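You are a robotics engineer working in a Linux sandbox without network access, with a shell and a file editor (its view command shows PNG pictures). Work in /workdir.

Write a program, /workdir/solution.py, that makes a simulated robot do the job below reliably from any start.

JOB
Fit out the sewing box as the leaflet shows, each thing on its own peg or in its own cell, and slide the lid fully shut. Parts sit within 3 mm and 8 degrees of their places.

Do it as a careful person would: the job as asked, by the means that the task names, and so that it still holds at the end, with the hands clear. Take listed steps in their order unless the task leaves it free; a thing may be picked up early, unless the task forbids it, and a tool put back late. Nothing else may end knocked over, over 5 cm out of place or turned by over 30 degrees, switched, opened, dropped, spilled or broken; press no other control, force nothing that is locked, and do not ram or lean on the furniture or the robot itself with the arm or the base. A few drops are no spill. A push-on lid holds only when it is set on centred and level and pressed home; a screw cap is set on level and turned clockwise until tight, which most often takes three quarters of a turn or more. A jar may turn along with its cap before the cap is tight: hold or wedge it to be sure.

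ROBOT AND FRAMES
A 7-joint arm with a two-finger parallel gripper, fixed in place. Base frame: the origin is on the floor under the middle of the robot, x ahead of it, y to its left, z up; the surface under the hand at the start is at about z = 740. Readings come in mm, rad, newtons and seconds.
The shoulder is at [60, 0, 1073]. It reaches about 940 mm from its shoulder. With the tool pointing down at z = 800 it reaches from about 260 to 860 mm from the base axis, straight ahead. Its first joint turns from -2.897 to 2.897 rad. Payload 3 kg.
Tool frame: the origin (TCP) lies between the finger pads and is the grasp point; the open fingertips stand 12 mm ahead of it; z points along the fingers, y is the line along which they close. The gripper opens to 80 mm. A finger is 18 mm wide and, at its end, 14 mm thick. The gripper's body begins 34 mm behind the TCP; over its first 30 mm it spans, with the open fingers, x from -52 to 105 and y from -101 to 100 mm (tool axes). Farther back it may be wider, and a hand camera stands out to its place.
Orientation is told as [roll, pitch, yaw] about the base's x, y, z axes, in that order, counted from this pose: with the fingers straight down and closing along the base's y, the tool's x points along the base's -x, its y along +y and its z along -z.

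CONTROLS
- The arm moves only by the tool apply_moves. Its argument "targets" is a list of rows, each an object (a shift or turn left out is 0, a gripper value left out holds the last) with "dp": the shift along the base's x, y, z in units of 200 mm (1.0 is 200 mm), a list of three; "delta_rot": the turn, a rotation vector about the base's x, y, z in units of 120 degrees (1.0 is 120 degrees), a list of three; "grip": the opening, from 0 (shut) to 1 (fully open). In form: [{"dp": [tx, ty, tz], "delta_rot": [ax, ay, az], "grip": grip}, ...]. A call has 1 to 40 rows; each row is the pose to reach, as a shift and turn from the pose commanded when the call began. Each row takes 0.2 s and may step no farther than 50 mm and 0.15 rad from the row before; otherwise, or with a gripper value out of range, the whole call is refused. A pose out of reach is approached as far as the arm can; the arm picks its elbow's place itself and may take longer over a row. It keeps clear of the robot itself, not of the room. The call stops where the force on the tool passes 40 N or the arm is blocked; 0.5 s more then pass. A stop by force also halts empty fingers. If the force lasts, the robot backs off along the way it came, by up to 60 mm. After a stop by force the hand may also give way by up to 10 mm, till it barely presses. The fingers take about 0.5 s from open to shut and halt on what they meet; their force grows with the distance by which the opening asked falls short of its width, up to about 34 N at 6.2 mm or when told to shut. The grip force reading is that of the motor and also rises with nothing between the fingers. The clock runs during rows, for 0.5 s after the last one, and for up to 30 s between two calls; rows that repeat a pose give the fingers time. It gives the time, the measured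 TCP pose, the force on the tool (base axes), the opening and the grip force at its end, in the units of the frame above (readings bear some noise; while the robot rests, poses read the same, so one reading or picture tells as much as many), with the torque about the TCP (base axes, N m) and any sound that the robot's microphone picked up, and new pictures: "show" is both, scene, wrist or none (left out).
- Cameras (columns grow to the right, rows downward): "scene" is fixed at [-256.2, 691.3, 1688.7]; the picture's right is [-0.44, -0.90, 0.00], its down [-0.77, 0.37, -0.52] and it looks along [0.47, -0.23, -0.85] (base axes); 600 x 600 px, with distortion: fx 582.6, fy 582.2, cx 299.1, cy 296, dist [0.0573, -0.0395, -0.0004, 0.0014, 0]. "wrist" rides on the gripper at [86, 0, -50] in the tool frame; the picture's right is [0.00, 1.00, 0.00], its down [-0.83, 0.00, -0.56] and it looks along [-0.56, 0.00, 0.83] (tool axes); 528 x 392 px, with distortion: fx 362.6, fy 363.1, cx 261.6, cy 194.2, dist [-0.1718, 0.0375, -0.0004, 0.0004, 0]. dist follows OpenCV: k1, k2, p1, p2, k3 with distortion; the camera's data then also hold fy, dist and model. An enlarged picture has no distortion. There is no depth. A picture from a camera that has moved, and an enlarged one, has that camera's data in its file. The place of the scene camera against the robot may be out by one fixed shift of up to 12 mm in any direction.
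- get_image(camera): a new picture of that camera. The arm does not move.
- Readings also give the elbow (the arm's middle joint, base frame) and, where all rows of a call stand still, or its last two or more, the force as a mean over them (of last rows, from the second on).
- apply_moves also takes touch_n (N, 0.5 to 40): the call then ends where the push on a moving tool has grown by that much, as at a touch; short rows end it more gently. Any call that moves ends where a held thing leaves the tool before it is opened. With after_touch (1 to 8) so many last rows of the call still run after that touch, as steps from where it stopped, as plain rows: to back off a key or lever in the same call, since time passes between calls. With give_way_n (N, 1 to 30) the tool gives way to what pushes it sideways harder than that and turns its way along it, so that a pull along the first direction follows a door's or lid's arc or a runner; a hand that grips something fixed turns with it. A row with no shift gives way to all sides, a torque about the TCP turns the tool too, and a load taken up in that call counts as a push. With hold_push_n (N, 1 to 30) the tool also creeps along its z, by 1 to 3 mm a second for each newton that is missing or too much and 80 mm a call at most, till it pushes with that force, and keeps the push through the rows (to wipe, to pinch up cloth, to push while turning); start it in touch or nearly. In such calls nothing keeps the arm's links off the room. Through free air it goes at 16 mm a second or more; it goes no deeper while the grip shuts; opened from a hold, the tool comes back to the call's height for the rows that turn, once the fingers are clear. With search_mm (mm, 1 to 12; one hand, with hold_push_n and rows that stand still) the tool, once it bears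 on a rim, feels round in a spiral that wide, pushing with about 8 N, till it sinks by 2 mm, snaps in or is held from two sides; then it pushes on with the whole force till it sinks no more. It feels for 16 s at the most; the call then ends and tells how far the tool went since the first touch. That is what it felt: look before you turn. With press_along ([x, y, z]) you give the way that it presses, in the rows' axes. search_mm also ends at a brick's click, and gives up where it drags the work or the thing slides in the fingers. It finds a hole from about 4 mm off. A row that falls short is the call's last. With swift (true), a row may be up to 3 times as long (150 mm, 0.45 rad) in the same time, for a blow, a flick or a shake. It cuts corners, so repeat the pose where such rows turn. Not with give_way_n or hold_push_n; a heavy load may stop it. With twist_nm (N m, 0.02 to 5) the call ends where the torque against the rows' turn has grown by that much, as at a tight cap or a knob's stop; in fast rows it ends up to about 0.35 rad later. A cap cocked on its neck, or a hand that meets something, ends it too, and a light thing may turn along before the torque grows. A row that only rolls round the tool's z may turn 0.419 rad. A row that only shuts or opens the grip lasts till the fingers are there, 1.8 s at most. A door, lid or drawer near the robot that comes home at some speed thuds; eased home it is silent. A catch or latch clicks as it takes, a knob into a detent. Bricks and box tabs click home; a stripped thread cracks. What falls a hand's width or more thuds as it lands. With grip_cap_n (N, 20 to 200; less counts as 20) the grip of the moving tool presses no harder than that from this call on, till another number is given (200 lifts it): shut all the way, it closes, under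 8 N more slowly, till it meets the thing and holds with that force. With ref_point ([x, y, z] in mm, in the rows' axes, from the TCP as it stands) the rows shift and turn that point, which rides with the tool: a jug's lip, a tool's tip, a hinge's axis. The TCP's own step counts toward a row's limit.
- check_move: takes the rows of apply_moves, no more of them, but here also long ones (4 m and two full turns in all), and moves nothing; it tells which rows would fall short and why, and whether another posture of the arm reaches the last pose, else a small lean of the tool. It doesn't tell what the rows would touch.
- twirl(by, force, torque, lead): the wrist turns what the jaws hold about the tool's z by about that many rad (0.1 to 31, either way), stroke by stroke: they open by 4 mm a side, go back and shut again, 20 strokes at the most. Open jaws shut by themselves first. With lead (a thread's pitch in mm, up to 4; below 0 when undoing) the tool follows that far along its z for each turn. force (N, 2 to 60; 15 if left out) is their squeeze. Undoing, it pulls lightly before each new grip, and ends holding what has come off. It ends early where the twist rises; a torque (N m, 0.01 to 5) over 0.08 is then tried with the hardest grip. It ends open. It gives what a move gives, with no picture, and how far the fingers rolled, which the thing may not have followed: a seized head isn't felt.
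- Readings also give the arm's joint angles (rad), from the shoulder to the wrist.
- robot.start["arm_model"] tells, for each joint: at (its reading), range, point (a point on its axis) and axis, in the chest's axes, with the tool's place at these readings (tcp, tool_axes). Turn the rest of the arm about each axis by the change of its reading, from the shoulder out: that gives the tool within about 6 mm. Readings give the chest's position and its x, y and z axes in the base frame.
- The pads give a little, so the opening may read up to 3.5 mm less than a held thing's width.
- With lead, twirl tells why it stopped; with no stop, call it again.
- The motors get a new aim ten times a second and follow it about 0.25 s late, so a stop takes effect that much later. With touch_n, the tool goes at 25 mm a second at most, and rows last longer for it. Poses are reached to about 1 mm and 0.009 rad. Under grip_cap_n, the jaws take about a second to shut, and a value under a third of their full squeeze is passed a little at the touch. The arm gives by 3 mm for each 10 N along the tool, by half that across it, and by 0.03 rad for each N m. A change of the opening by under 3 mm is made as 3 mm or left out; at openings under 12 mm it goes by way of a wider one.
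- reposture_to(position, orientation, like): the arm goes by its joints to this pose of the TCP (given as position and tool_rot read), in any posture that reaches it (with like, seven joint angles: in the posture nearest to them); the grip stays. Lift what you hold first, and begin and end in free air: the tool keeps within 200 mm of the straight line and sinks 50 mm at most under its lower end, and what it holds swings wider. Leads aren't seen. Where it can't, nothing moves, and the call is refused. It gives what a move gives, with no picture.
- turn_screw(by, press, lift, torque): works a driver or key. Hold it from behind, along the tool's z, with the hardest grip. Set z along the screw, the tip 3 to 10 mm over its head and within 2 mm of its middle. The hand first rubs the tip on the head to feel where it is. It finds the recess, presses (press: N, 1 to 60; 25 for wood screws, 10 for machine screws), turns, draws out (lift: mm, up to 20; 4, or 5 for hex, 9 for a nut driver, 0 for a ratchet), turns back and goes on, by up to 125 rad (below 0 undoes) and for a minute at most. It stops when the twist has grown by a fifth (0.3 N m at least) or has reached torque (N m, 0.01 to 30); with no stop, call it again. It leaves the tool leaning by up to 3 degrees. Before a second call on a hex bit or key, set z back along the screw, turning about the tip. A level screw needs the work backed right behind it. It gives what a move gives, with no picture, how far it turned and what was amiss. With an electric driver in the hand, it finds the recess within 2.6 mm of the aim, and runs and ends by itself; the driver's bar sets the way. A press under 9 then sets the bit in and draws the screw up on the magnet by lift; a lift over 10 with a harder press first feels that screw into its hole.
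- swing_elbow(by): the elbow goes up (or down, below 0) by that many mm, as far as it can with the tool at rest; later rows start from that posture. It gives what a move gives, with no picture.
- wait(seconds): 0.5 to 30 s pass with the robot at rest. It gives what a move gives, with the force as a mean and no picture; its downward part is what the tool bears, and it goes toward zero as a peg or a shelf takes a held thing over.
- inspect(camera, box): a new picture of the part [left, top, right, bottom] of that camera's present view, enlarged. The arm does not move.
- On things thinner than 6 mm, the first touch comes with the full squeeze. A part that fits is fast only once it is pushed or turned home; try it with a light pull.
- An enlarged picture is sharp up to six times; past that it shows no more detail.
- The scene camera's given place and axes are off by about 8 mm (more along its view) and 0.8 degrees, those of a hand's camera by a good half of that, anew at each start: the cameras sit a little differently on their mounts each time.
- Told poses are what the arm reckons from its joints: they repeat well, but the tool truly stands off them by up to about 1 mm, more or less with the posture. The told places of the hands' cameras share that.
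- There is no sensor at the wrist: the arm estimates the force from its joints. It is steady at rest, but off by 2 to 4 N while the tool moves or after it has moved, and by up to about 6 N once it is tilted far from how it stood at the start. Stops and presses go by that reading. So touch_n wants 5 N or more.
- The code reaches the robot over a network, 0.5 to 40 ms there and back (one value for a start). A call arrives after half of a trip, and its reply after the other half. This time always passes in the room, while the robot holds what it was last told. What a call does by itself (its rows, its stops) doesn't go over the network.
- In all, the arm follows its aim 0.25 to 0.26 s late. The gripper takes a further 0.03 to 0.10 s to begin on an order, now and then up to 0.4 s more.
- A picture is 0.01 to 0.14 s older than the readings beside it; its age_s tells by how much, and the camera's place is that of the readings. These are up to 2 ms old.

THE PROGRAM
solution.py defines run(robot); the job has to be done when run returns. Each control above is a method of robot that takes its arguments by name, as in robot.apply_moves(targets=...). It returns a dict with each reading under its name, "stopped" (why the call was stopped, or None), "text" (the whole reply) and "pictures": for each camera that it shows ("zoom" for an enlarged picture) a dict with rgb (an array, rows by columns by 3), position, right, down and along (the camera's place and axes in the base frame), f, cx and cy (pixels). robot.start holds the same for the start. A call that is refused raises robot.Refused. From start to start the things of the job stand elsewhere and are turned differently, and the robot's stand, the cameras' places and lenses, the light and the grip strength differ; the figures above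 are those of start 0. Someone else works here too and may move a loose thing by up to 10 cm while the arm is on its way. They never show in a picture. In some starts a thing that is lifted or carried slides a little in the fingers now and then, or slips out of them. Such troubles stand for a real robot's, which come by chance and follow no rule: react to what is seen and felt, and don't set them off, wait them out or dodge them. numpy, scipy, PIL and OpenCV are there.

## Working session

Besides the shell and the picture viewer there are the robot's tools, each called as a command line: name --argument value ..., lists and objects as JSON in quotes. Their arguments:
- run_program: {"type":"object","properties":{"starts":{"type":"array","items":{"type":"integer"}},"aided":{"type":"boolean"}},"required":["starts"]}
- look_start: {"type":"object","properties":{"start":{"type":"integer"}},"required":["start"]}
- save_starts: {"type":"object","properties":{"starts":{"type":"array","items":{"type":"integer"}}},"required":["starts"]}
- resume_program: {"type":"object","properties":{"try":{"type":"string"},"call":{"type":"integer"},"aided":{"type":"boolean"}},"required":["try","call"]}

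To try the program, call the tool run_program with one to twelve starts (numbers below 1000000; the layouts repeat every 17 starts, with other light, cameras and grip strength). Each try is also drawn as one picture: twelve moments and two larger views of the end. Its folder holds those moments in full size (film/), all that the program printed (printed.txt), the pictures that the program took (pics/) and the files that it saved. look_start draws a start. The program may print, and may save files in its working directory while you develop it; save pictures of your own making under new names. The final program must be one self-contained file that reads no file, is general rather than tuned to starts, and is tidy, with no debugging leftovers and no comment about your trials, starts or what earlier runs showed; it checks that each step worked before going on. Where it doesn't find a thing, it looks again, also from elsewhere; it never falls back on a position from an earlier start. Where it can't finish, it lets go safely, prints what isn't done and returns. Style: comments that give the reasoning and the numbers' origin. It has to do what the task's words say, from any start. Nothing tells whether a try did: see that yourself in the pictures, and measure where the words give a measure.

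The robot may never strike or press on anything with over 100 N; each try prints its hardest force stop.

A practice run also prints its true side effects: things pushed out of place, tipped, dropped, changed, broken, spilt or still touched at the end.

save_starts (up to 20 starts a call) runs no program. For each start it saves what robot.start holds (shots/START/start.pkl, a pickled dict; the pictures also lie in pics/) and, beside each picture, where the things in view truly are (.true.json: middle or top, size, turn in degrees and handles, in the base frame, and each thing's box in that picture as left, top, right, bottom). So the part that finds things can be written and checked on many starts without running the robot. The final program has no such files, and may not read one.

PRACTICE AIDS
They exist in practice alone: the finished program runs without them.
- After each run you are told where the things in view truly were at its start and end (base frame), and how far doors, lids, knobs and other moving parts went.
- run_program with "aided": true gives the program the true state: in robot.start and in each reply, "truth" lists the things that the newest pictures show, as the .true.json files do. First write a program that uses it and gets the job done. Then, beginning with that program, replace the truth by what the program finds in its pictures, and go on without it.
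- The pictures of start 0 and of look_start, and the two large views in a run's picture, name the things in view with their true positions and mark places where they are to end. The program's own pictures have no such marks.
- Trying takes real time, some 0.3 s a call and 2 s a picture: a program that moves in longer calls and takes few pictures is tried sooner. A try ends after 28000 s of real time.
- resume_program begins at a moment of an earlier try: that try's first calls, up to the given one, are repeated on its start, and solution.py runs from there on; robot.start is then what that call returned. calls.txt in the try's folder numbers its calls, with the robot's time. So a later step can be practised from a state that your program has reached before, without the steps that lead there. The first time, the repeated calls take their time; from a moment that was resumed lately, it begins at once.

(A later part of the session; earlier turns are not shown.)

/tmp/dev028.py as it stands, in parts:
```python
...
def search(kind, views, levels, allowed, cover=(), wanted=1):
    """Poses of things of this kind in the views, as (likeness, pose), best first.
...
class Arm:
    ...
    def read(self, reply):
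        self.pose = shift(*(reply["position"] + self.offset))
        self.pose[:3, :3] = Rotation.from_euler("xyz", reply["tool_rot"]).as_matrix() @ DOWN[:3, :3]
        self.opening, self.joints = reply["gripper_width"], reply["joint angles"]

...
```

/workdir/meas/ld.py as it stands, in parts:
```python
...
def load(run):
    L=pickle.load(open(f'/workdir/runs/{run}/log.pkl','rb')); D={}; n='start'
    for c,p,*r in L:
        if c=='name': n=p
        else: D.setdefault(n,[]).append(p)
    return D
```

run_program --starts '[63,64]'

```text
start 63: the program ran to its end; ended at 827 s after 377 calls; force stops 0; side effects: none; picture: runs/029_start63/film.png
truly, at the start (base frame, mm): walnut sewing box middle [496.0, 496.0, 778.0], turned -45.0 degrees; long divider middle [228.0, 758.0, 764.0], turned 177.0 degrees; short divider middle [292.0, 646.0, 772.0], turned 45.0 degrees; short divider middle [327.0, 610.0, 772.0], turned 45.0 degrees; pink silk reel middle [636.0, 333.0, 766.0], turned 134.0 degrees; orange silk reel middle [671.0, 436.0, 766.0], turned -87.0 degrees; green silk reel middle [587.0, 380.0, 766.0], turned -47.0 degrees; purple silk reel middle [787.0, 429.0, 757.0], turned -81.0 degrees; brass thimble middle [834.0, 271.0, 750.0], turned 111.0 degrees; bobbin block middle [257.0, 541.0, 763.0], turned -47.0 degrees; cream bobbin middle [593.0, 124.0, 755.0], turned 151.0 degrees; cream bobbin middle [513.0, 303.0, 755.0], turned -3.0 degrees; cream bobbin middle [486.0, 172.0, 755.0], turned 88.0 degrees; cream bobbin middle [476.0, 252.0, 755.0], turned -19.0 degrees; red pincushion middle [131.0, 651.0, 765.0], turned 167.0 degrees; round tape measure middle [525.0, 99.0, 758.0], turned -126.0 degrees
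truly, at the end (base frame, mm): walnut sewing box middle [495.0, 496.0, 778.0], turned -45.0 degrees; long divider middle [504.0, 505.0, 771.0], turned -45.0 degrees; short divider middle [503.0, 451.0, 771.0], turned 45.0 degrees; short divider middle [450.0, 503.0, 771.0], turned 45.0 degrees; pink silk reel middle [466.0, 586.0, 771.0], turned -151.0 degrees; orange silk reel middle [496.0, 556.0, 771.0], turned -131.0 degrees; green silk reel middle [526.0, 527.0, 771.0], turned -136.0 degrees; purple silk reel middle [556.0, 497.0, 771.0], turned -81.0 degrees; brass thimble middle [899.0, 338.0, 750.0], turned 112.0 degrees; bobbin block middle [476.0, 476.0, 768.0], turned 135.0 degrees; cream bobbin middle [500.0, 479.0, 778.0], turned -165.0 degrees; cream bobbin middle [451.0, 474.0, 778.0], turned -61.0 degrees; cream bobbin middle [478.0, 501.0, 778.0], turned 88.0 degrees; cream bobbin middle [473.0, 452.0, 778.0], turned -109.0 degrees; red pincushion middle [423.0, 530.0, 772.0], turned 176.0 degrees; round tape measure middle [529.0, 424.0, 763.0], turned -45.0 degrees
Not done: the thimble is not seen in its place; the lid is not shut

start 64: the program ran to its end; ended at 974 s after 457 calls; force stops 0; side effects: none; picture: runs/029_start64/film.png
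truly, at the start (base frame, mm): walnut sewing box middle [460.0, 531.0, 778.0], turned -45.0 degrees; long divider middle [222.0, 756.0, 766.0], turned 25.0 degrees; short divider middle [257.0, 681.0, 772.0], turned 45.0 degrees; short divider middle [292.0, 646.0, 772.0], turned 45.0 degrees; pink silk reel middle [615.0, 427.0, 766.0], turned 89.0 degrees; orange silk reel middle [756.0, 329.0, 766.0], turned 73.0 degrees; green silk reel middle [772.0, 476.0, 757.0], turned 151.0 degrees; purple silk reel middle [633.0, 550.0, 757.0], turned -106.0 degrees; brass thimble middle [807.0, 390.0, 750.0], turned 121.0 degrees; bobbin block middle [192.0, 571.0, 763.0], turned 88.0 degrees; cream bobbin middle [555.0, 155.0, 755.0], turned -81.0 degrees; cream bobbin middle [366.0, 219.0, 746.0], turned 15.0 degrees; cream bobbin middle [447.0, 144.0, 749.0], turned -41.0 degrees; cream bobbin middle [515.0, 297.0, 755.0], turned 112.0 degrees; red pincushion middle [35.0, 606.0, 767.0], turned 134.0 degrees; round tape measure middle [489.0, 218.0, 758.0], turned -8.0 degrees
truly, at the end (base frame, mm): walnut sewing box middle [459.0, 532.0, 778.0], turned -45.0 degrees; long divider middle [468.0, 542.0, 771.0], turned -45.0 degrees; short divider middle [414.0, 539.0, 771.0], turned 45.0 degrees; short divider middle [466.0, 487.0, 771.0], turned 45.0 degrees; pink silk reel middle [430.0, 622.0, 771.0], turned -166.0 degrees; orange silk reel middle [460.0, 592.0, 771.0], turned 133.0 degrees; green silk reel middle [490.0, 563.0, 771.0], turned 137.0 degrees; purple silk reel middle [519.0, 533.0, 771.0], turned -90.0 degrees; brass thimble middle [549.0, 504.0, 780.0], turned 121.0 degrees; bobbin block middle [440.0, 512.0, 768.0], turned -45.0 degrees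; cream bobbin middle [442.0, 537.0, 778.0], turned 57.0 degrees; cream bobbin middle [415.0, 510.0, 778.0], turned 4.0 degrees; cream bobbin middle [437.0, 488.0, 778.0], turned 53.0 degrees; cream bobbin middle [464.0, 515.0, 778.0], turned 172.0 degrees; red pincushion middle [386.0, 567.0, 772.0], turned -21.0 degrees; round tape measure middle [493.0, 460.0, 763.0], turned -45.0 degrees
Done: all parts are in place and the lid is shut.
```

```bash
cd /workdir && ls runs/029_start63 runs/029_start63/pics | head -30; cat runs/029_start63/printed.txt; wc -l runs/029_start63/calls.txt; sed -n 140,200p runs/029_start63/calls.txt | cut -c1-220
```

```text
runs/029_start63:
calls.txt
film
film.png
pics
printed.txt
solution.py

runs/029_start63/pics:
000_scene.json
000_scene.png
000_wrist.json
000_wrist.png
002_wrist.json
002_wrist.png
005_wrist.json
005_wrist.png
007_wrist.json
007_wrist.png
009_wrist.json
009_wrist.png
012_wrist.json
012_wrist.png
014_wrist.json
014_wrist.png
016_wrist.json
016_wrist.png
019_wrist.json
019_wrist.png
022_wrist.json
Not done: the thimble is not seen in its place; the lid is not shut
377 runs/029_start63/calls.txt
140 303.0 s get_image
141 306.4 s apply_moves
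142 306.4 s get_image
143 307.9 s swing_elbow
144 310.2 s apply_moves
145 310.2 s get_image
146 313.6 s apply_moves
147 313.6 s get_image
148 318.8 s apply_moves
149 318.8 s get_image
150 319.6 s apply_moves
151 322.9 s apply_moves
152 323.9 s apply_moves
153 325.4 s apply_moves
154 329.1 s apply_moves
155 329.1 s get_image
156 330.2 s apply_moves
157 334.4 s apply_moves
158 335.3 s apply_moves
159 336.8 s apply_moves
160 338.9 s apply_moves
161 338.9 s get_image
162 342.9 s apply_moves
163 342.9 s get_image
164 344.5 s swing_elbow
165 348.4 s apply_moves
166 348.4 s get_image
167 353.6 s apply_moves
168 353.6 s get_image
169 359.8 s apply_moves
170 359.8 s get_image
171 360.6 s apply_moves
172 364.1 s apply_moves
173 365.1 s apply_moves
174 366.6 s apply_moves
175 369.7 s apply_moves
176 369.7 s get_image
177 370.9 s apply_moves
178 374.8 s apply_moves
179 375.5 s apply_moves
180 377.2 s apply_moves
181 379.5 s apply_moves
182 379.5 s get_image
183 382.4 s apply_moves
184 382.5 s get_image
185 384.5 s swing_elbow
186 387.2 s apply_moves
187 387.3 s get_image
188 390.2 s apply_moves
189 390.2 s get_image
190 399.4 s apply_moves
191 399.4 s get_image
192 401.4 s apply_moves
193 401.5 s get_image
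194 405.6 s apply_moves
195 405.6 s get_image
196 409.1 s apply_moves
197 409.1 s get_image
198 411.4 s apply_moves
199 411.5 s get_image
200 414.8 s swing_elbow
```

View /workdir/runs/029_start63/film.png

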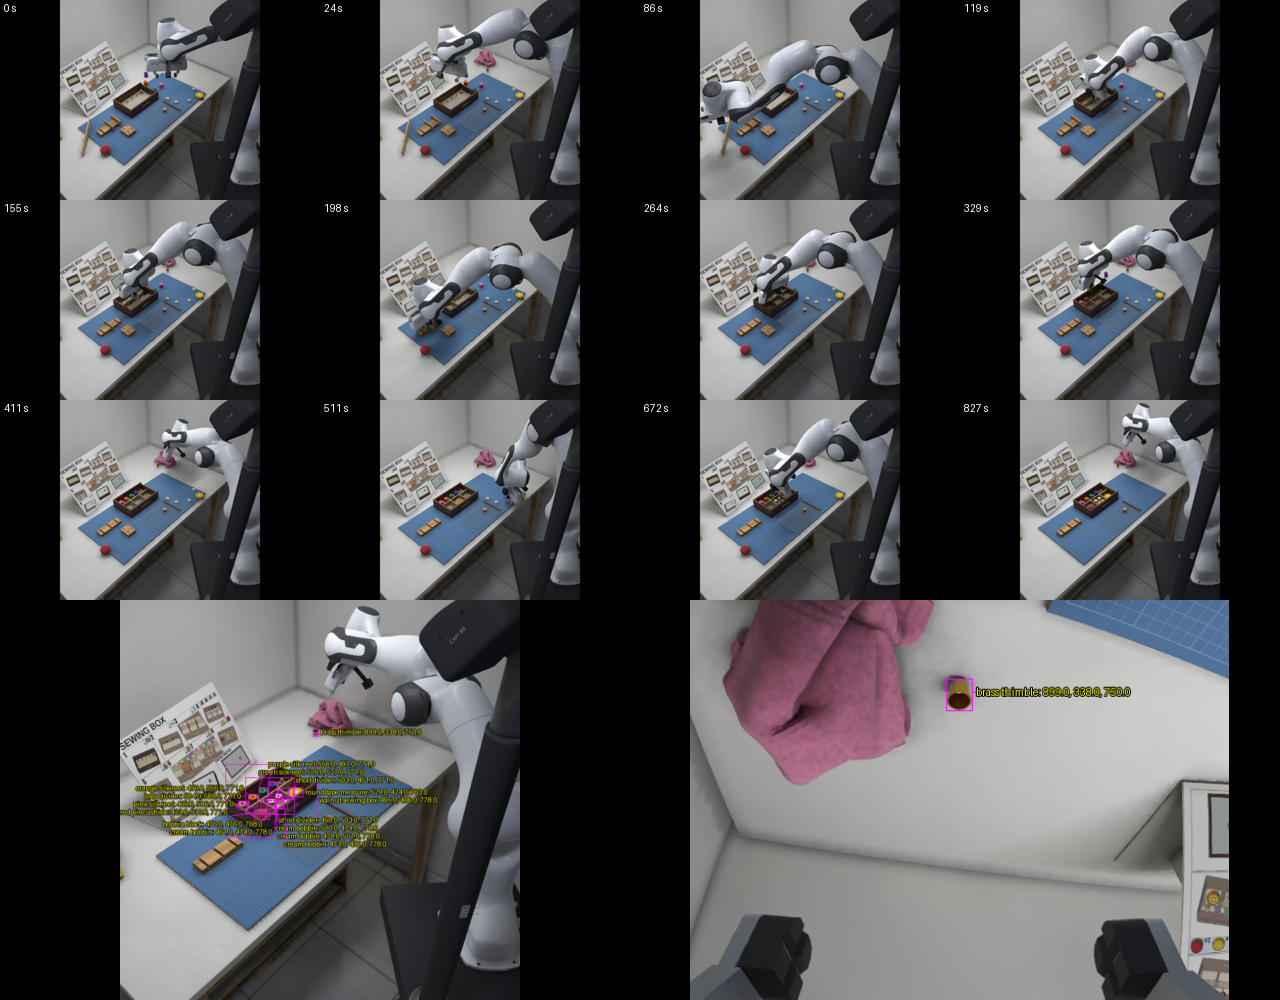

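```bash
cd /workdir && cat dev/trace.py | head -120; cat dev/rp.py; ls runs | awk -F_ '{print $1}' | sort | uniq -c | tail -20
```

```text
# ======================= development trace (not part of the final program)
import time as _time, pickle as _pickle, traceback as _tb, resource as _res
np.set_printoptions(suppress=True, precision=1, linewidth=200)
_S = {"pics": [], "events": [], "job": None, "truth": [], "clock": 0}
_out = open("trace.txt", "w")
def _say(*a):
    print(f"[{_S['clock']:.0f}s p{len(_S['pics'])}]", *a, file=_out, flush=True)
class _Spy:
    def __init__(self, robot): self.r = robot; self.start = robot.start; self.Refused = robot.Refused
    def __getattr__(self, name):
        def call(**k):
            r = getattr(self.r, name)(**k); _S["clock"] = r.get("clock", _S["clock"])
            _S["force"] = r.get("ft_force", _S.get("force"))
            if name == "reposture_to" or (name == "swing_elbow" and k["by"] < 0): _say("   POSTURE", name, _S.get("q"), np.degrees(r["joint angles"]).round(), r["position"], r["stopped"])
            if "joint angles" in r: _S["q"] = np.degrees(r["joint angles"]).round()
            for c, p in r.get("pictures", {}).items():
                _S["pics"].append((c, {a: b for a, b in p.items() if a != "rgb"}, _S["job"].arm.opening if _S["job"] else 80))
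            if r.get("truth"): _S["truth"] = r["truth"]
            if name == "apply_moves" and (r["stopped"] or "out of reach" in r["text"]):
                _say("   STOP", str(r["stopped"])[:110], r["position"], r["ft_force"], r["gripper_width"], [l[:150] for l in r["text"].split("\n") if "reach" in l or "sound" in l])
            elif name == "apply_moves" and "sound" in r["text"]:
                _say("   ", [l[:150] for l in r["text"].split("\n") if "sound" in l])
            if name == "check_move" and _S.get("cm", 0) < 3: _S["cm"] = _S.get("cm", 0) + 1; _say("check", {a: b for a, b in r.items() if a != "pictures"})
            return r
        return call
def _event(name, part=None, **k):
    b = _S["job"].bench
    _S["events"].append(dict(name=name, pic=len(_S["pics"]), part=None if part is None else b.parts.index(part), poses=[None if p.pose is None else p.pose.copy() for p in b.parts],
        held=None if b.held is None else b.parts.index(b.held), hold=None if b.hold is None else b.hold.copy(), tool=b.arm.pose.copy(), truth=_S["truth"], **k))
def _true(part):
    key = {"box": "sewing box", "divider holder": "XX", "bobbin": "cream bobbin", "tape measure": "tape"}.get(part.kind.name, part.kind.name.replace(" reel", " silk"))
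    ts = [t for t in _S["truth"] if key in t["name"]]
    if not ts or part.pose is None: return ""
    t = min(ts, key=lambda t: norm(part.middle - t["centre"]))
    return f"| est-true {part.middle - t['centre']} tilt {t['tilt']} yaw {t['yaw']}"
def _where(part):
    if part.pose is None: return "NONE"
    return f"{carry(inv(_S['job'].box.pose), part.middle)} tilt {angle(part.pose[:3, 2], Z):.0f} yaw {heading(part.pose[:3, 0]):.0f}"
def _tool(T):
    return f"(tilt {angle(T[:3, 2], -Z):.0f} spin {spin(T):.0f} r {norm((T[:3, 3] - SHOULDER)[:2]):.0f})"
def _wrap(cls, name, after):
    if not hasattr(cls, name): return
    f = getattr(cls, name)
    def g(self, *a, **k):
        before = _S["job"].bench.hold if _S["job"] else None
        r = f(self, *a, **k); _S["before"] = before; after(self, r, *a); return r
    setattr(cls, name, g)
def _stock(b, r):
    _S["camera"] = (b.camera.error, b.camera.gains, b.camera.table_warmth); _S["clarity"] = b.camera.clarity; _S["board"] = b.board
    _S["extras"] = [[(t.shape.solids, t.pose) for t in ts] for ts in (b.ground, b.leaflet, b.clutter)]
    _say("stock box", b.box.pose[:3, 3], "offset", b.arm.offset, " ".join(_S.pop("sc", [])), f"clarity {b.camera.clarity:.2f}", "leaflet", len(b.leaflet), "missing", [p.kind.name for p in b.parts if p.pose is None]); _event("stock")
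_wrap(Bench, "take_stock", _stock)
_wrap(Bench, "fit", lambda b, r, part, *a: _S.setdefault("sc", []).append(f"fit{r[0]:.2f}"))
_wrap(Bench, "find", lambda b, r, part, *a: _S.setdefault("sc", []).append("find" + ",".join(f"{x[0]:.2f}" for x in r[:3])))
def _loc(b, r, part, *a):
    e = part.errors() if r and hasattr(part, "errors") else (99, 0)
    _say("locate", part.kind.name, " ".join(_S.pop("sc", [])[-6:]), _where(part) if e[0] > 9 else f"HOME err {e[0]:.1f} mm {e[1]:.1f} deg {carry(inv(part.home), part.middle) - part.shape.middle}", _true(part)); _event("locate", part)
_wrap(Bench, "locate", _loc)
_wrap(Job, "choose", lambda j, r, part: _say(f"  plan final={r[1] is part.place}{"" if r[1] in (None, part.place) else " SLOT"} cost {r[0].cost:.1f} grip {r[0].grip.cost:.1f} w {r[0].grip.width} rooms {np.array(r[0].rooms)}", *map(_tool, r[0].tools)))
_wrap(Job, "grasp", lambda j, r, part, *a: (_say("  grasp", r, "opening", j.arm.opening), _event("pick", part)))
def _hold(j, r, view):
    h0, h1, m = _S["before"], j.bench.hold, j.bench.held.shape.middle
    _say(f"  hold {r:.2f} moved {view.tool[:3, :3] @ (carry(h1, m) - carry(h0, m))} turned {np.degrees(rotvec(h0, h1))} w {j.arm.opening}", _true(j.bench.held)); _event("hold", j.bench.held)
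_wrap(Job, "measure_hold", _hold)
def _track(b, r, part, views):
    last = _S.get("box"); _S["box"] = b.box.pose
    if not r or (last is not None and norm((last - b.box.pose)[:3, 3]) > 0.9): _say("  track", part.kind.name, r, f"{likeness(part.kind, part.pose, views, b.cover(part)):.2f}", b.box.pose[:3, 3], f"{heading(b.box.pose[:3, 0]):.1f}"); _event("track", part)
_wrap(Bench, "track", _track)
_wrap(Bench, "box_shift", lambda b, r, *a: _say(f"  watch [{norm(r):.1f}] marks", len(b.box_marks(a[0])), len(b.box_marks(a[1])), "force", _S["force"]))
_wrap(Job, "drag", lambda j, r, part, way: _say("  drag", r, part.kind.name, way))
_wrap(Job, "make_room", lambda j, r, part: _say("  make_room", r))
def _seat(j, r, part, views):
    sc = " ".join(_S.pop("sc", [])[-3:]); e = part.errors()
    if len(views) < 3 or not r or not part.is_home(): _say("seat" if len(views) < 3 else "reseat", part.kind.name, sc, f"s{likeness(part.kind, part.pose, views, j.bench.cover(part)):.2f}", "HOME" if r else "NOT", f"err {e[0]:.1f} mm {e[1]:.1f} deg {carry(inv(part.home), part.middle) - part.shape.middle}", _true(part))
    _event("seat", part)
_wrap(Job, "is_seated", _seat)
_wrap(Bench, "find_tab", lambda b, r, part, *a: _say("  tab", r, _where(part), _true(part)))
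_wrap(Job, "lid_depth", lambda j, r: _say(f"  lid depth {r:.1f}", carry(inv(j.lid_pose(0)), j.lid.pose[:3, 3]), np.degrees(rotvec(j.lid_pose(0), j.lid.pose))))
_wrap(Job, "recheck", lambda j, r: (_say("recheck", " ".join(_S.pop("sc", [])), [f"{p.errors()[0]:.1f}" for p in j.steps]), _event("recheck")))
_let = Job.let_go
def _let_go(self, *a):
    part = self.bench.held; P = self.arm.pose @ self.bench.hold
    _say("  let go" if a[0] else "  DROPPED", "off home", carry(inv(part.home), carry(P, part.shape.middle)) - part.shape.middle if hasattr(part, "home") else "", "force", _S["force"], "q", np.degrees(self.arm.joints).round().astype(int)[[2,4,5]]); _event("let", part)
    return _let(self, *a)
Job.let_go = _let_go
_init = Job.__init__
def _new(self, robot):
    _init(self, robot); _S["job"] = self
    if _ONLY is not None: self.steps = [p for i, p in enumerate(self.steps) if i in _ONLY]
Job.__init__ = _new
_run = run
def run(robot):
    try:
        _run(_Spy(robot))
    except Exception:
        _say(_tb.format_exc()); print(_tb.format_exc()[-600:])
    finally:
        u = _res.getrusage(_res.RUSAGE_SELF); _say(f"end cpu {u.ru_utime:.0f}s mem {u.ru_maxrss / 1000:.0f} MB")
        _S.pop("job"); _pickle.dump(_S, open("trace.pkl", "wb"))
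from lib import *
import cv2
exec(src('z'))
class Replay:
    def __init__(s,d):
        d=f'/workdir/runs/{d}'; s.S=S=pickle.load(open(d+'/trace.pkl','rb')); s.ev=S['events']
        s.files=[f for f in sorted(glob.glob(d+'/pics/*.png'),key=lambda f:int(f.split('/')[-1].split('_')[0])) if not f.split('/')[-1].startswith('000')]
        class R: start=pickle.load(open('/workdir/shots/0/start.pkl','rb'))
        s.job=Job(R()); s.b=b=s.job.bench; b.camera.error,b.camera.gains,b.camera.table_warmth=S['camera']; b.board=S['board']; b.camera.clarity=S.get('clarity',0.7 if 'start8' in d else 1.0)
        def mk(sol,pose):
            sh=Shape(1); sh.solids=sol; return Thing(sh,pose)
        b.ground,b.leaflet,b.clutter=[[mk(*t) for t in ts] for ts in S['extras']]
    def view(s,n):
        "n counts from 1, as p<n> in the trace"
        c,p,o=s.S['pics'][n-1]; return View(dict(p,rgb=cv2.imread(s.files[n-1])[:,:,::-1].copy()),s.b.camera,o)
    def at(s,e):
        b=s.b
        for p,P in zip(b.parts,e['poses']): p.pose=None if P is None else P.copy()
        b.held=None if e['held'] is None else b.parts[e['held']]; b.hold=e['hold']; b.arm.pose=b.arm.aim=e['tool']
        return None if e['part'] is None else b.parts[e['part']]
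    def event(s,pic,name=None): return [e for e in s.ev if e['pic']==pic and name in (None,e['name'])][0]
      9 010
      8 011
      1 012
      3 013
      3 014
      2 015
      6 016
     12 017
      2 018
      9 019
      1 020
      1 021
      1 022
      1 023
      1 024
      1 025
      2 026
     12 027
      6 028
      2 029
```

```bash
cd /workdir/dev && cat > mv.py <<'E'
import pickle,glob,sys,numpy as np
np.set_printoptions(suppress=True,precision=0)
n=0
for d in sorted(glob.glob('/workdir/runs/0[12]*/trace.pkl')):
    S=pickle.load(open(d,'rb')); ev=S['events']
    if len(ev)<40: continue
    n+=1
    stock=[e for e in ev if e['name']=='stock']
    if not stock: continue
    picked=set(); last=dict(enumerate(stock[0]['poses'])); out=[]
    for e in ev:
        if e['name']=='hold': picked.add(e['part'])
        if e['name']=='locate' and e['part'] not in picked and e['part'] is not None:
            i=e['part']; P=e['poses'][i]
            if P is not None and last.get(i) is not None and np.linalg.norm((P-last[i])[:2,3])>22 and ev.index(e)>[k for k,x in enumerate(ev) if x['name']=='stock'][0]:
                out.append((i,e['pic'],last[i][:2,3],P[:2,3],round(np.hypot(last[i][0,3]-60,last[i][1,3])),round(np.hypot(P[0,3]-60,P[1,3]))))
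            last[i]=P
    print(d.split('/')[-2],out)
print(n)
E
OMP_NUM_THREADS=1 timeout 300 python3 mv.py 2>&1 | cut -c1-260 | tail -60
```

```text
012_start0 [(12, 75, array([364., 230.]), array([449., 274.]), 381, 476)]
015_start0 []
015_start1 []
016_start1 []
016_start12 []
016_start16 []
016_start3 []
016_start6 []
016_start8 []
017_start34 []
017_start35 [(0, 170, array([388., 460.]), array([305., 547.]), 565, 599)]
017_start36 [(12, 80, array([534., 258.]), array([600., 237.]), 540, 590)]
017_start37 []
017_start38 []
017_start39 [(13, 87, array([408., 375.]), array([370., 308.]), 512, 437)]
017_start40 []
017_start41 [(6, 40, array([900., -99.]), array([865., 179.]), 846, 824)]
017_start42 []
017_start43 [(15, 250, array([529.,  75.]), array([461., 504.]), 475, 645)]
017_start44 []
017_start45 []
019_start35 []
019_start37 [(14, 97, array([503., 301.]), array([572., 310.]), 535, 599)]
019_start38 [(8, 54, array([756., 330.]), array([818., 306.]), 770, 818)]
019_start43 []
019_start46 [(8, 56, array([586., 379.]), array([640., 343.]), 649, 674)]
019_start47 []
019_start48 [(12, 86, array([380., 259.]), array([435., 211.]), 412, 430)]
019_start49 []
019_start50 []
026_start48 [(7, 41, array([748., 399.]), array([685., 359.]), 795, 720), (7, 46, array([685., 359.]), array([584., 463.]), 720, 699), (11, 63, array([204., 598.]), array([106., 584.]), 615, 586)]
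026_start50 []
027_start51 [(9, 57, array([556., 486.]), array([531., 501.]), 694, 687), (9, 62, array([531., 501.]), array([564., 422.]), 687, 657)]
027_start52 [(6, 39, array([665., 254.]), array([618., 322.]), 656, 644)]
027_start53 [(10, 65, array([737., 471.]), array([754., 540.]), 825, 879)]
027_start54 [(10, 73, array([702., 374.]), array([640., 412.]), 743, 711)]
027_start55 [(17, 122, array([ 83., 668.]), array([136., 716.]), 668, 720)]
027_start56 [(11, 81, array([135., 578.]), array([ 58., 633.]), 583, 633)]
027_start57 []
027_start58 []
027_start59 []
027_start60 [(9, 57, array([732., 440.]), array([510., 533.]), 803, 697)]
027_start61 []
027_start62 []
028_start51 [(3, 21, array([ 47., 805.]), array([114., 756.]), 805, 758), (4, 58, array([146., 718.]), array([317., 587.]), 723, 640), (5, 69, array([183., 682.]), array([129., 845.]), 693, 848), (5, 78, array([129., 845.]), array([235., 837.]), 848, 855)]
028_start55 [(3, 48, array([221., 645.]), array([504., 505.]), 665, 673), (4, 97, array([257., 610.]), array([484., 422.]), 641, 598), (3, 214, array([504., 504.]), array([502., 478.]), 672, 651)]
46
```

```bash
cd /workdir && cat > dev/sl.py <<'E'
import glob,re
for f in sorted(glob.glob('/workdir/runs/0[012]*/trace.txt')):
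    if '/028' in f: continue
    L=open(f).read().split('\n'); part=None; k=0; out=[]; plan=''
    for l in L:
        m=re.search(r'\] locate ([a-z ]+?) (fit|find|\[)',l)
        if m: part=m.group(1)
        if 'plan final' in l: plan=l
        if 'grasp True' in l: k+=1; t0=l.split()[0]
        m=re.search(r'hold ([\d.]+) moved \[([^\]]+)\] turned \[([^\]]+)\]',l)
        if m:
            v=[float(x) for x in m.group(2).split()]; r=[float(x) for x in m.group(3).split()]
            if v[2]<-2.5 or max(map(abs,r))>7: out.append(f"{k}:{part} dz{v[2]} r{max(map(abs,r))}")
        if 'DROPPED' in l: out.append(f"{k}:{part} DROP {t0} {l.split()[0]} "+' '.join(re.findall(r'grip [\d.]+',plan)))
    if k>10: print(f.split('/')[-2],k,out)
E
python3 dev/sl.py | cut -c1-330
```

```text
015_start0 25 []
015_start1 15 []
016_start1 18 ['13:bobbin dz-3.9 r5.7']
016_start12 18 []
016_start16 17 []
016_start3 23 ['19:lid dz-4.1 r4.1', '21:lid dz-0.8 r11.4']
016_start6 19 []
016_start8 14 ['14:pincushion dz2.2 r10.1']
017_start34 16 []
017_start35 23 ['21:lid dz11.2 r8.2']
017_start36 17 []
017_start38 15 []
017_start39 18 []
017_start40 23 []
017_start41 19 ['4:pink reel DROP [208s [213s grip 2.8', '16:tape measure dz-3.0 r2.1']
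017_start42 20 []
017_start43 12 []
017_start44 19 []
017_start45 20 []
019_start35 18 ['7:green reel dz-0.3 r8.1']
019_start37 18 []
019_start38 19 []
019_start43 17 ['13:bobbin dz0.0 r7.7']
019_start46 18 []
019_start47 18 []
019_start48 28 ['6:orange reel DROP [300s [304s grip 0.4', '14:pincushion dz2.5 r14.5', '26:bobbin dz-3.1 r1.3']
019_start49 17 ['6:green reel dz-2.8 r0.2', '7:purple reel dz-3.2 r0.1', '16:box dz-6.4 r0.2']
019_start50 15 ['15:pincushion dz-2.5 r10.8']
027_start51 17 ['7:purple reel DROP [337s [340s grip 0.4']
027_start52 18 ['7:green reel dz-0.3 r7.6']
027_start53 18 []
027_start54 18 []
027_start55 19 []
027_start56 18 []
027_start57 24 []
027_start58 18 []
027_start59 21 []
027_start60 18 ['7:purple reel DROP [330s [335s grip 0.4']
027_start61 21 ['7:orange reel dz-6.0 r1.5', '20:box DROP [881s [883s grip 2.8']
027_start62 19 []
```

```bash
cd /workdir && ls shots | head -40 | tr '\n' ' '; ls shots/0 shots/0/pics; python3 - <<'E'
import json,glob,numpy as np
rng=np.random.default_rng(0); tot=[]
for s in range(17):
    fs=glob.glob(f'/workdir/shots/{s}/pics/*scene.true.json')
    if not fs: continue
    T=json.load(open(fs[0])); T=T if isinstance(T,list) else T.get('things',T)
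    P=np.array([t['centre'][:2] for t in T if 'box' not in t['name']]); sp=np.hypot(P[:,0]-60,P[:,1])
    a=rng.uniform(0,6.283,(2000,1)); r=rng.uniform(60,100,(2000,1))
    q=np.hypot(P[:,0]-60+r*np.cos(a),P[:,1]+r*np.sin(a))
    tot.append([(q>x).mean() for x in (860,879,890,905,930)])
    print(s,len(P),np.sort(sp)[::-1][:5].round(),np.round(tot[-1],3))
print(np.mean(tot,0))
E
```

```text
0 1 10 11 12 13 14 15 16 2 3 4 5 6 7 8 9 shots/0:
pics
start.pkl

shots/0/pics:
000_scene.json
000_scene.png
000_scene.true.json
000_wrist.json
000_wrist.png
000_wrist.true.json
0 15 [808. 798. 724. 704. 696.] [0.032 0.013 0.006 0.    0.   ]
1 15 [824. 697. 671. 658. 651.] [0.024 0.017 0.011 0.004 0.   ]
2 15 [832. 825. 757. 737. 714.] [0.05  0.036 0.027 0.013 0.   ]
3 15 [811. 802. 791. 780. 754.] [0.049 0.019 0.008 0.001 0.   ]
4 15 [849. 771. 741. 732. 668.] [0.032 0.025 0.022 0.017 0.005]
5 15 [782. 752. 735. 722. 693.] [0.005 0.    0.    0.    0.   ]
6 15 [880. 811. 791. 789. 788.] [0.093 0.051 0.037 0.028 0.02 ]
7 15 [845. 829. 803. 766. 765.] [0.076 0.052 0.039 0.021 0.003]
8 15 [849. 831. 789. 766. 762.] [0.069 0.049 0.039 0.025 0.005]
9 15 [830. 802. 786. 775. 709.] [0.05  0.026 0.017 0.008 0.   ]
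10 15 [852. 812. 792. 773. 759.] [0.067 0.041 0.03  0.02  0.006]
11 15 [811. 804. 799. 784. 770.] [0.059 0.023 0.009 0.001 0.   ]
12 15 [844. 820. 776. 751. 686.] [0.057 0.04  0.03  0.017 0.003]
13 15 [856. 843. 794. 773. 770.] [0.08  0.055 0.046 0.033 0.009]
14 15 [810. 793. 793. 786. 737.] [0.047 0.016 0.006 0.001 0.   ]
15 15 [825. 732. 715. 714. 713.] [0.025 0.017 0.012 0.005 0.   ]
16 15 [856. 848. 839. 823. 801.] [0.132 0.096 0.076 0.051 0.014]
[0.05572157 0.03388627 0.02433137 0.01438235 0.00383137]
```

```bash
cd /workdir && python3 dev/sm.py 028_start51 | cut -c1-180 | head -90; python3 dev/sm.py 028_start58 | cut -c1-180 | head -70
```

```text
== 028_start51
[71s p16] locate long divider fit0.60 [-384.1 -46.4 8.4] tilt 0 yaw -136 | e [0.4 -1.5 0.1] tilt 0 yaw -136.0
[71s p16] plan True cost 3.6 grip 0.6 w 5 rooms [10. 6.3] (tilt 17 spin -91 r 802) (tilt 15 spin 28 r 653)
[85s p17] HOOK drop long divider 0.4 [-295.6 -33. 72.]
[87s p17] DROPPED  [-297.2 -46. 66.2] force [-0.2, -0.3, 0.8] q [18 -22 34]
[104s p21] locate long divider fit0.03 find0.44,0.15 fit0.46 [-315.1 -40.7 17.9] tilt 90 yaw -112 | e [0.6 -1. -0.6] tilt 90 yaw -112.0
[104s p21] plan False SLOT cost 22.6 grip 8.0 w 34.0 rooms [1.9 10.] (tilt 40 spin 116 r 781) (tilt 50 spin 5 r 746)
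[130s p23] hold 0.47 moved [-0. -0.4 -0.] turned [-0.3 -0. 0.1] w 32.8 | e [0.7 -1.5 -0.9] tilt 89 yaw -117.0
[130s p23] track divider holder False 0.00 [351.4 569.7 747.8] -44.6
[140s p25] locate divider holder fit0.44 find0.30 [-249.7 -38.3 8.7] tilt 0 yaw 135 
[145s p26] hold 0.46 moved [-0.1 -0.3 -0.2] turned [0.1 -0.1 -0.2] w 33.0 | e [0.9 -1.9 -0.5] tilt 90 yaw -98.0
[145s p26] track divider holder False 0.00 [351.4 569.7 747.8] -44.6
[151s p26] let go  [-302.5 -50.7 92.1] force [-1.3, -2.2, 3.5] q [55 -2 14]
[159s p28] locate long divider fit0.47 find [-303.1 -37.4 116.1] tilt 90 yaw 137 | e [-0.1 -1. 0.6] tilt 90 yaw 135.0
[159s p28] plan False SLOT cost 13.1 grip 8.0 w 34.0 rooms [10. 10.] (tilt 40 spin 5 r 748) (tilt 40 spin 5 r 746)
[176s p29] grasp False opening 48.5
[182s p31] locate long divider fit0.43 find [-309. -37.4 116.] tilt 90 yaw -45 | e [0.6 -1.8 0.5] tilt 90 yaw 135.0
[182s p31] plan False cost 7.1 grip 0.0 w 5 rooms [10. 7.3] (tilt 45 spin -86 r 752) (tilt 45 spin 3 r 471)
[190s p32] grasp False opening 18.5
[315s p51] locate long divider find find0.42,0.35,0.23 fit0.27 find find0.37,0.28,0.23 fit0.33 [-9.3 66.9 37.5] tilt 16 yaw 135 | e [292.1 -143.5 -78.1] tilt 90 yaw 135.0
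[315s p51] plan True cost inf grip 0.6 w 5 rooms [0. 0.] (tilt 44 spin 19 r 705) (tilt 45 spin -153 r 657)
[315s p51] make_room False
[328s p53] locate short divider fit0.52 find0.52 [-250.1 -38.7 23.1] tilt 0 yaw 45 | e [-0.5 -1.5 -0.6] tilt 0 yaw 45.0
[328s p53] plan True cost 0.0 grip 0.0 w 5 rooms [8.1 10.] (tilt 0 spin -83 r 723) (tilt 0 spin -67 r 626)
[340s p54] HOOK drop short divider 1.0 [-36.8 -27.6 71.9]
[341s p54] DROPPED  [-0.3 0.1 65.9] force [-0.7, 0.3, 0.5] q [25 -20 41]
   ok: sho 38/43 0.9
[400s p64] locate short divider fit0.46 find0.45 [-199.5 -37.8 23.7] tilt 0 yaw 45 | e [-0.4 -1.8 0.2] tilt 0 yaw 45.0
[400s p64] plan True cost 0.0 grip 0.0 w 5 rooms [8.9 10.] (tilt 0 spin 101 r 693) (tilt 0 spin -60 r 603)
[412s p65] HOOK drop short divider 0.4 [-115. -33.6 72.]
[414s p65] DROPPED  [-7.2 151.7 65.5] force [0.7, 0.2, 0.0] q [27 -23 45]
[454s p69] locate short divider fit0.03 find0.26,0.23,0.21 find0.43,0.27,0.26 fit0.46 [-334.5 40.8 11.6] tilt 90 yaw -135 | e [-98.7 192.6 -26.9] tilt 90 yaw -44.0
[454s p69] plan False SLOT cost 14.1 grip 8.0 w 34.0 rooms [8.2 10.] (tilt 39 spin 94 r 817) (tilt 45 spin 5 r 746)
[473s p70] STOP stopped in row 17: the held thing left the tool; the commanded pose is now the measured one [121.7, 759.8, 886.8] [-1.0, -1.5, 2.2] 0.0 []
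[473s p70] DROPPED  [9.4 342. 87.2] force [-1.0, -1.5, 2.2] q [39 -9 16]
[519s p78] locate short divider find0.29,0.28,0.28 find0.33,0.33,0.30 fit0.21 find0.39,0.31,0.23 fit0.48 find0.48,0.17 [-256.7 100.3 4.5] tilt 90 yaw -168 | e [-1.6 180.6 -34.4] ti
[519s p78] plan False SLOT cost 24.6 grip 8.0 w 34.0 rooms [2.7 10.] (tilt 43 spin 71 r 828) (tilt 40 spin 5 r 746)
[531s p79] STOP stopped in row 3: the held thing left the tool; the commanded pose is now the measured one [214.0, 814.0, 778.2] [-0.7, 2.5, 0.9] 0.0 []
[531s p79] DROPPED  [129.3 295.4 -10.1] force [-0.7, 2.5, 0.9] q [3 -61 46]
[540s p81] locate short divider fit0.16 find0.46,0.22,0.17 [-277. 107.7 4.5] tilt 90 yaw 25 | e [-10.8 200.1 -34.4] tilt 90 yaw -44.0
[540s p81] plan False SLOT cost 17.7 grip 8.0 w 34.0 rooms [6.4 10.] (tilt 42 spin 80 r 842) (tilt 40 spin 5 r 746)
[559s p83] hold 0.28 moved [-0.4 -0.4 -4.] turned [-0.2 -0.1 -0.1] w 32.6 | e [-128.6 112.8 69.1] tilt 90 yaw -44.0
[559s p83] track divider holder False 0.00 [351.4 569.2 747.9] -44.5
[565s p85] locate divider holder fit0.38 find0.19 [-250.1 -36.9 8.4] tilt 0 yaw 135 
[570s p86] hold 0.37 moved [-0. -0.1 -0.1] turned [0.1 0.1 -0.1] w 32.6 | e [-127.4 113.4 72.8] tilt 90 yaw -44.0
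[570s p86] track divider holder False 0.00 [351.4 569.2 747.9] -44.5
[576s p86] let go  [-9.6 337.6 21.9] force [-1.0, -1.4, 3.8] q [50 -18 19]
[706s p113] locate short divider find0.24,0.18,0.16 find0.42,0.39,0.29 fit0.01 fit0.29 find0.25,0.22,0.19 find0.48,0.34,0.27 [-32.5 -28.3 25.2] tilt 180 yaw 46 | e [2.3 -5.2 2.5] t
[706s p113] plan True cost inf grip 0.6 w 5 rooms [0. 0.] (tilt 135 spin 114 r 615) (tilt 45 spin 120 r 611)
[721s p115] locate long divider fit0.40 find0.32,0.23 [-2.5 67.1 35.3] tilt 18 yaw 135 | e [307.7 -162. -80.8] tilt 87 yaw -16.0
[721s p115] make_room False
[756s p120] locate long divider fit0.35 find0.36,0.30 [-3.5 67. 35.8] tilt 18 yaw 135 | e [307. -161.2 -80.3] tilt 87 yaw -16.0
[756s p120] plan True cost inf grip 0.6 w 5 rooms [0. 0.] (tilt 43 spin 16 r 703) (tilt 45 spin -153 r 657)
[856s p133] POSTURE reposture_to [-41. -21. 124. 100. -6. 86. -52.] [61. -14. 28. 140. 8. 52. 84.] [59.4, 454.8, 1018.6] None
[884s p140] locate short divider fit0.01 find find0.22,0.18 find0.32,0.28,0.19 fit0.25 find0.34,0.20 [-427.9 -64.1 -2.2] tilt 90 yaw -13 | e [-238.6 183.1 -40.1] tilt 90 yaw -44.0
[884s p140] make_room False
[896s p142] locate short divider fit0.43 find0.43 [-427.6 -63.8 -1.8] tilt 90 yaw -13 | e [-238.3 183. -39.7] tilt 90 yaw -44.0
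[896s p142] plan True cost inf grip 0.6 w 5 rooms [0. 0.] (tilt 90 spin 162 r 812) (tilt 45 spin 120 r 611)
[896s p142] make_room False
[896s p142] recheck ['56.1', '1.0', '466.7']
[901s p142] end cpu 338s mem 334 MB
== 028_start58
[67s p16] locate bobbin find0.69 find0.67 find0.67 find0.81,0.80,0.43 fit0.18 find0.54 [142.6 -336.8 1.3] tilt 34 yaw 131 | e [-1.3 0.8 -1.4] tilt 36 yaw 39.0
[77s p18] locate long divider fit0.67 [-277.6 -43.8 16.7] tilt 0 yaw -89 | e [-1.6 1. -0.9] tilt 0 yaw -89.0
[77s p18] plan True cost 8.0 grip 0.6 w 5 rooms [9.1 6.3] (tilt 17 spin 16 r 827) (tilt 15 spin 33 r 777)
[91s p19] HOOK drop long divider 0.4 [-194.7 -21.3 72.]
[93s p19] DROPPED  [-194.7 -37.8 66.1] force [0.3, 1.5, -0.2] q [25 -11 48]
[216s p38] locate long divider find find0.31,0.24 fit0.17 find0.28,0.19 find0.44,0.21 fit0.33 [30.1 -68.3 36.5] tilt 11 yaw -93 | e [-40.4 -227.1 2.2] tilt 90 yaw -93.0
[216s p38] plan True cost inf grip 0.6 w 5 rooms [0. 0.] (tilt 48 spin -148 r 689) (tilt 45 spin -148 r 779)
[216s p38] make_room False
[229s p40] locate short divider fit0.53 find0.53 [-272.5 -116.9 22.3] tilt 0 yaw -0 | e [-2.9 0.8 -1.3] tilt 0 yaw 0.0
[229s p40] plan True cost 1.3 grip 0.6 w 5 rooms [10. 9.5] (tilt 15 spin -77 r 761) (tilt 15 spin -61 r 742)
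[239s p41] HOOK drop short divider 0.1 [-272.6 -117.1 71.5]
[241s p41] DROPPED  [-89.7 235.6 65.5] force [0.3, 1.1, 0.5] q [-7 -6 37]
   ok: sho 47/42 0.7
[297s p51] locate short divider fit0.46 find0.47 [-223.3 -110.1 23.1] tilt 0 yaw 0 | e [-2. 0.6 -0.6] tilt 0 yaw 0.0
[297s p51] plan True cost 0.0 grip 0.0 w 5 rooms [8.3 10.] (tilt 0 spin 107 r 739) (tilt 0 spin -54 r 727)
[310s p52] HOOK drop short divider 0.4 [-130. -80.2 71.7]
[312s p52] DROPPED  [-52.7 167.1 65.7] force [-0.4, 0.4, -0.2] q [-7 6 52]
[339s p56] locate short divider fit0.01 find0.20,0.18,0.17 find0.61,0.35,0.25 fit0.56 [-155.4 -143.4 2.2] tilt 90 yaw -176 | e [-0.2 0.3 -0.6] tilt 90 yaw -176.0
[339s p56] plan False SLOT cost 30.0 grip 8.0 w 34.0 rooms [1. 4.5] (tilt 40 spin 114 r 653) (tilt 50 spin 14 r 758)
[361s p58] hold 0.45 moved [0.1 -0.8 -0.3] turned [-0. 1.5 0.1] w 33.0 | e [-2. 1.2 -0.6] tilt 90 yaw -34.0
[366s p58] STOP touch r19 [712.3, 388.1, 831.3] [0.5, 1.3, 1.6] 33.0 []
[368s p59] hold 0.45 moved [-0. -0.3 0.1] turned [-0. 0.4 -0.] w 33.0 | e [-2.4 0.7 -0.9] tilt 90 yaw -100.0
[373s p59] STOP touch r19 [711.5, 388.5, 831.6] [-0.2, 0.1, 2.7] 33.0 []
[374s p60] hold 0.45 moved [-0. -0.2 0.1] turned [-0. 0.1 0.] w 33.0 | e [-1.7 1.1 -0.7] tilt 90 yaw -99.0
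[380s p60] STOP touch r19 [712.0, 390.1, 831.5] [0.8, -0.8, 2.2] 33.0 []
[381s p61] hold 0.45 moved [0. -0.1 0.] turned [-0. 0.1 0.] w 33.0 | e [-1.9 0.5 -1.1] tilt 90 yaw -89.0
[386s p61] STOP touch r18 [711.7, 387.5, 830.8] [1.4, 0.7, 1.6] 33.0 []
[388s p62] hold 0.44 moved [-0. -0.1 0.] turned [0. 0.1 0.] w 33.0 | e [-1.8 0.9 -1.1] tilt 90 yaw -91.0
[393s p62] STOP touch r19 [713.2, 389.6, 831.5] [0.5, 0.0, 2.4] 33.0 []
[395s p63] hold 0.45 moved [0. -0. -0.] turned [-0. -0.1 0.1] w 33.0 | e [-2.4 0.4 -1.4] tilt 89 yaw -105.0
[400s p63] STOP touch r19 [710.3, 389.0, 831.3] [-0.6, 0.0, 2.8] 33.0 []
[410s p64] hold 0.71 moved [0. 0. 0.6] turned [0. -0.4 -0.] w 33.0 | e [-1.3 0.6 -0.] tilt 90 yaw -75.0
[414s p64] let go  [-111.7 -181.3 -19.8] force [0.9, 0.4, 4.0] q [14 22 65]
[426s p66] locate short divider fit0.56 find0.56 [219.2 -139.1 3.9] tilt 90 yaw 105 | e [-1.4 -0.1 0.3] tilt 90 yaw -75.0
[426s p66] plan False SLOT cost 20.7 grip 8.0 w 34.0 rooms [1.8 4.9] (tilt 46 spin -110 r 613) (tilt 45 spin 14 r 758)
[452s p68] hold 0.36 moved [0. 0. -3.7] turned [-0.1 -1.2 0.1] w 33.0 | e [-1.4 0.2 -3.5] tilt 90 yaw -83.0
[457s p68] STOP touch r19 [712.3, 389.6, 815.6] [-0.3, 0.4, 2.2] 33.0 []
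[458s p69] hold 0.47 moved [0. -0. 0.8] turned [0. -0.4 -0.] w 33.0 | e [-1.6 -0. -3.3] tilt 90 yaw 85.0
[464s p69] let go  [-85.6 310.6 21.4] force [-0.6, 0.2, 1.1] q [46 3 27]
[520s p83] locate short divider fit0.33 find0.38,0.35 fit0.16 fit0.09 find0.45 fit0.50 [-268.2 -38.3 13.6] tilt 90 yaw 87 | e [72.7 -8.6 -32.1] tilt 90 yaw -42.0
[520s p83] plan True cost inf grip 0.6 w 5 rooms [0. 0.] (tilt 78 spin 69 r 806) (tilt 45 spin -55 r 719)
[520s p83] make_room False
[568s p90] locate long divider fit0.26 find0.23 find0.35,0.27 fit0.31 [-2.4 69.2 35.] tilt 11 yaw 87 | e [98.6 -201.3 0.8] tilt 90 yaw -94.0
[568s p90] plan True cost inf grip 0.6 w 5 rooms [0. 0.] (tilt 44 spin 23 r 826) (tilt 45 spin -147 r 778)
[568s p90] make_room False
[581s p92] locate short divider fit0.49 find0.31 [-268.7 -38.8 13.6] tilt 90 yaw 87 | e [72.7 -8.4 -31.9] tilt 90 yaw -42.0
[581s p92] plan True cost inf grip 0.6 w 5 rooms [0. 0.] (tilt 78 spin 69 r 806) (tilt 45 spin -55 r 719)
[581s p92] make_room False
[581s p92] recheck ['58.0', '0.8', '306.0']
[589s p92] end cpu 183s mem 315 MB
```

```bash
cd /workdir && python3 - <<'E'
import cv2,numpy as np
ims=[cv2.imread(f'runs/028_start{s}/film.png')[600:1000] for s in (51,53,55,58)]
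cv2.imwrite('v/a.png',np.vstack([cv2.resize(i,None,fx=0.9,fy=0.9) for i in ims]))
E
```

```text
(no output)
```

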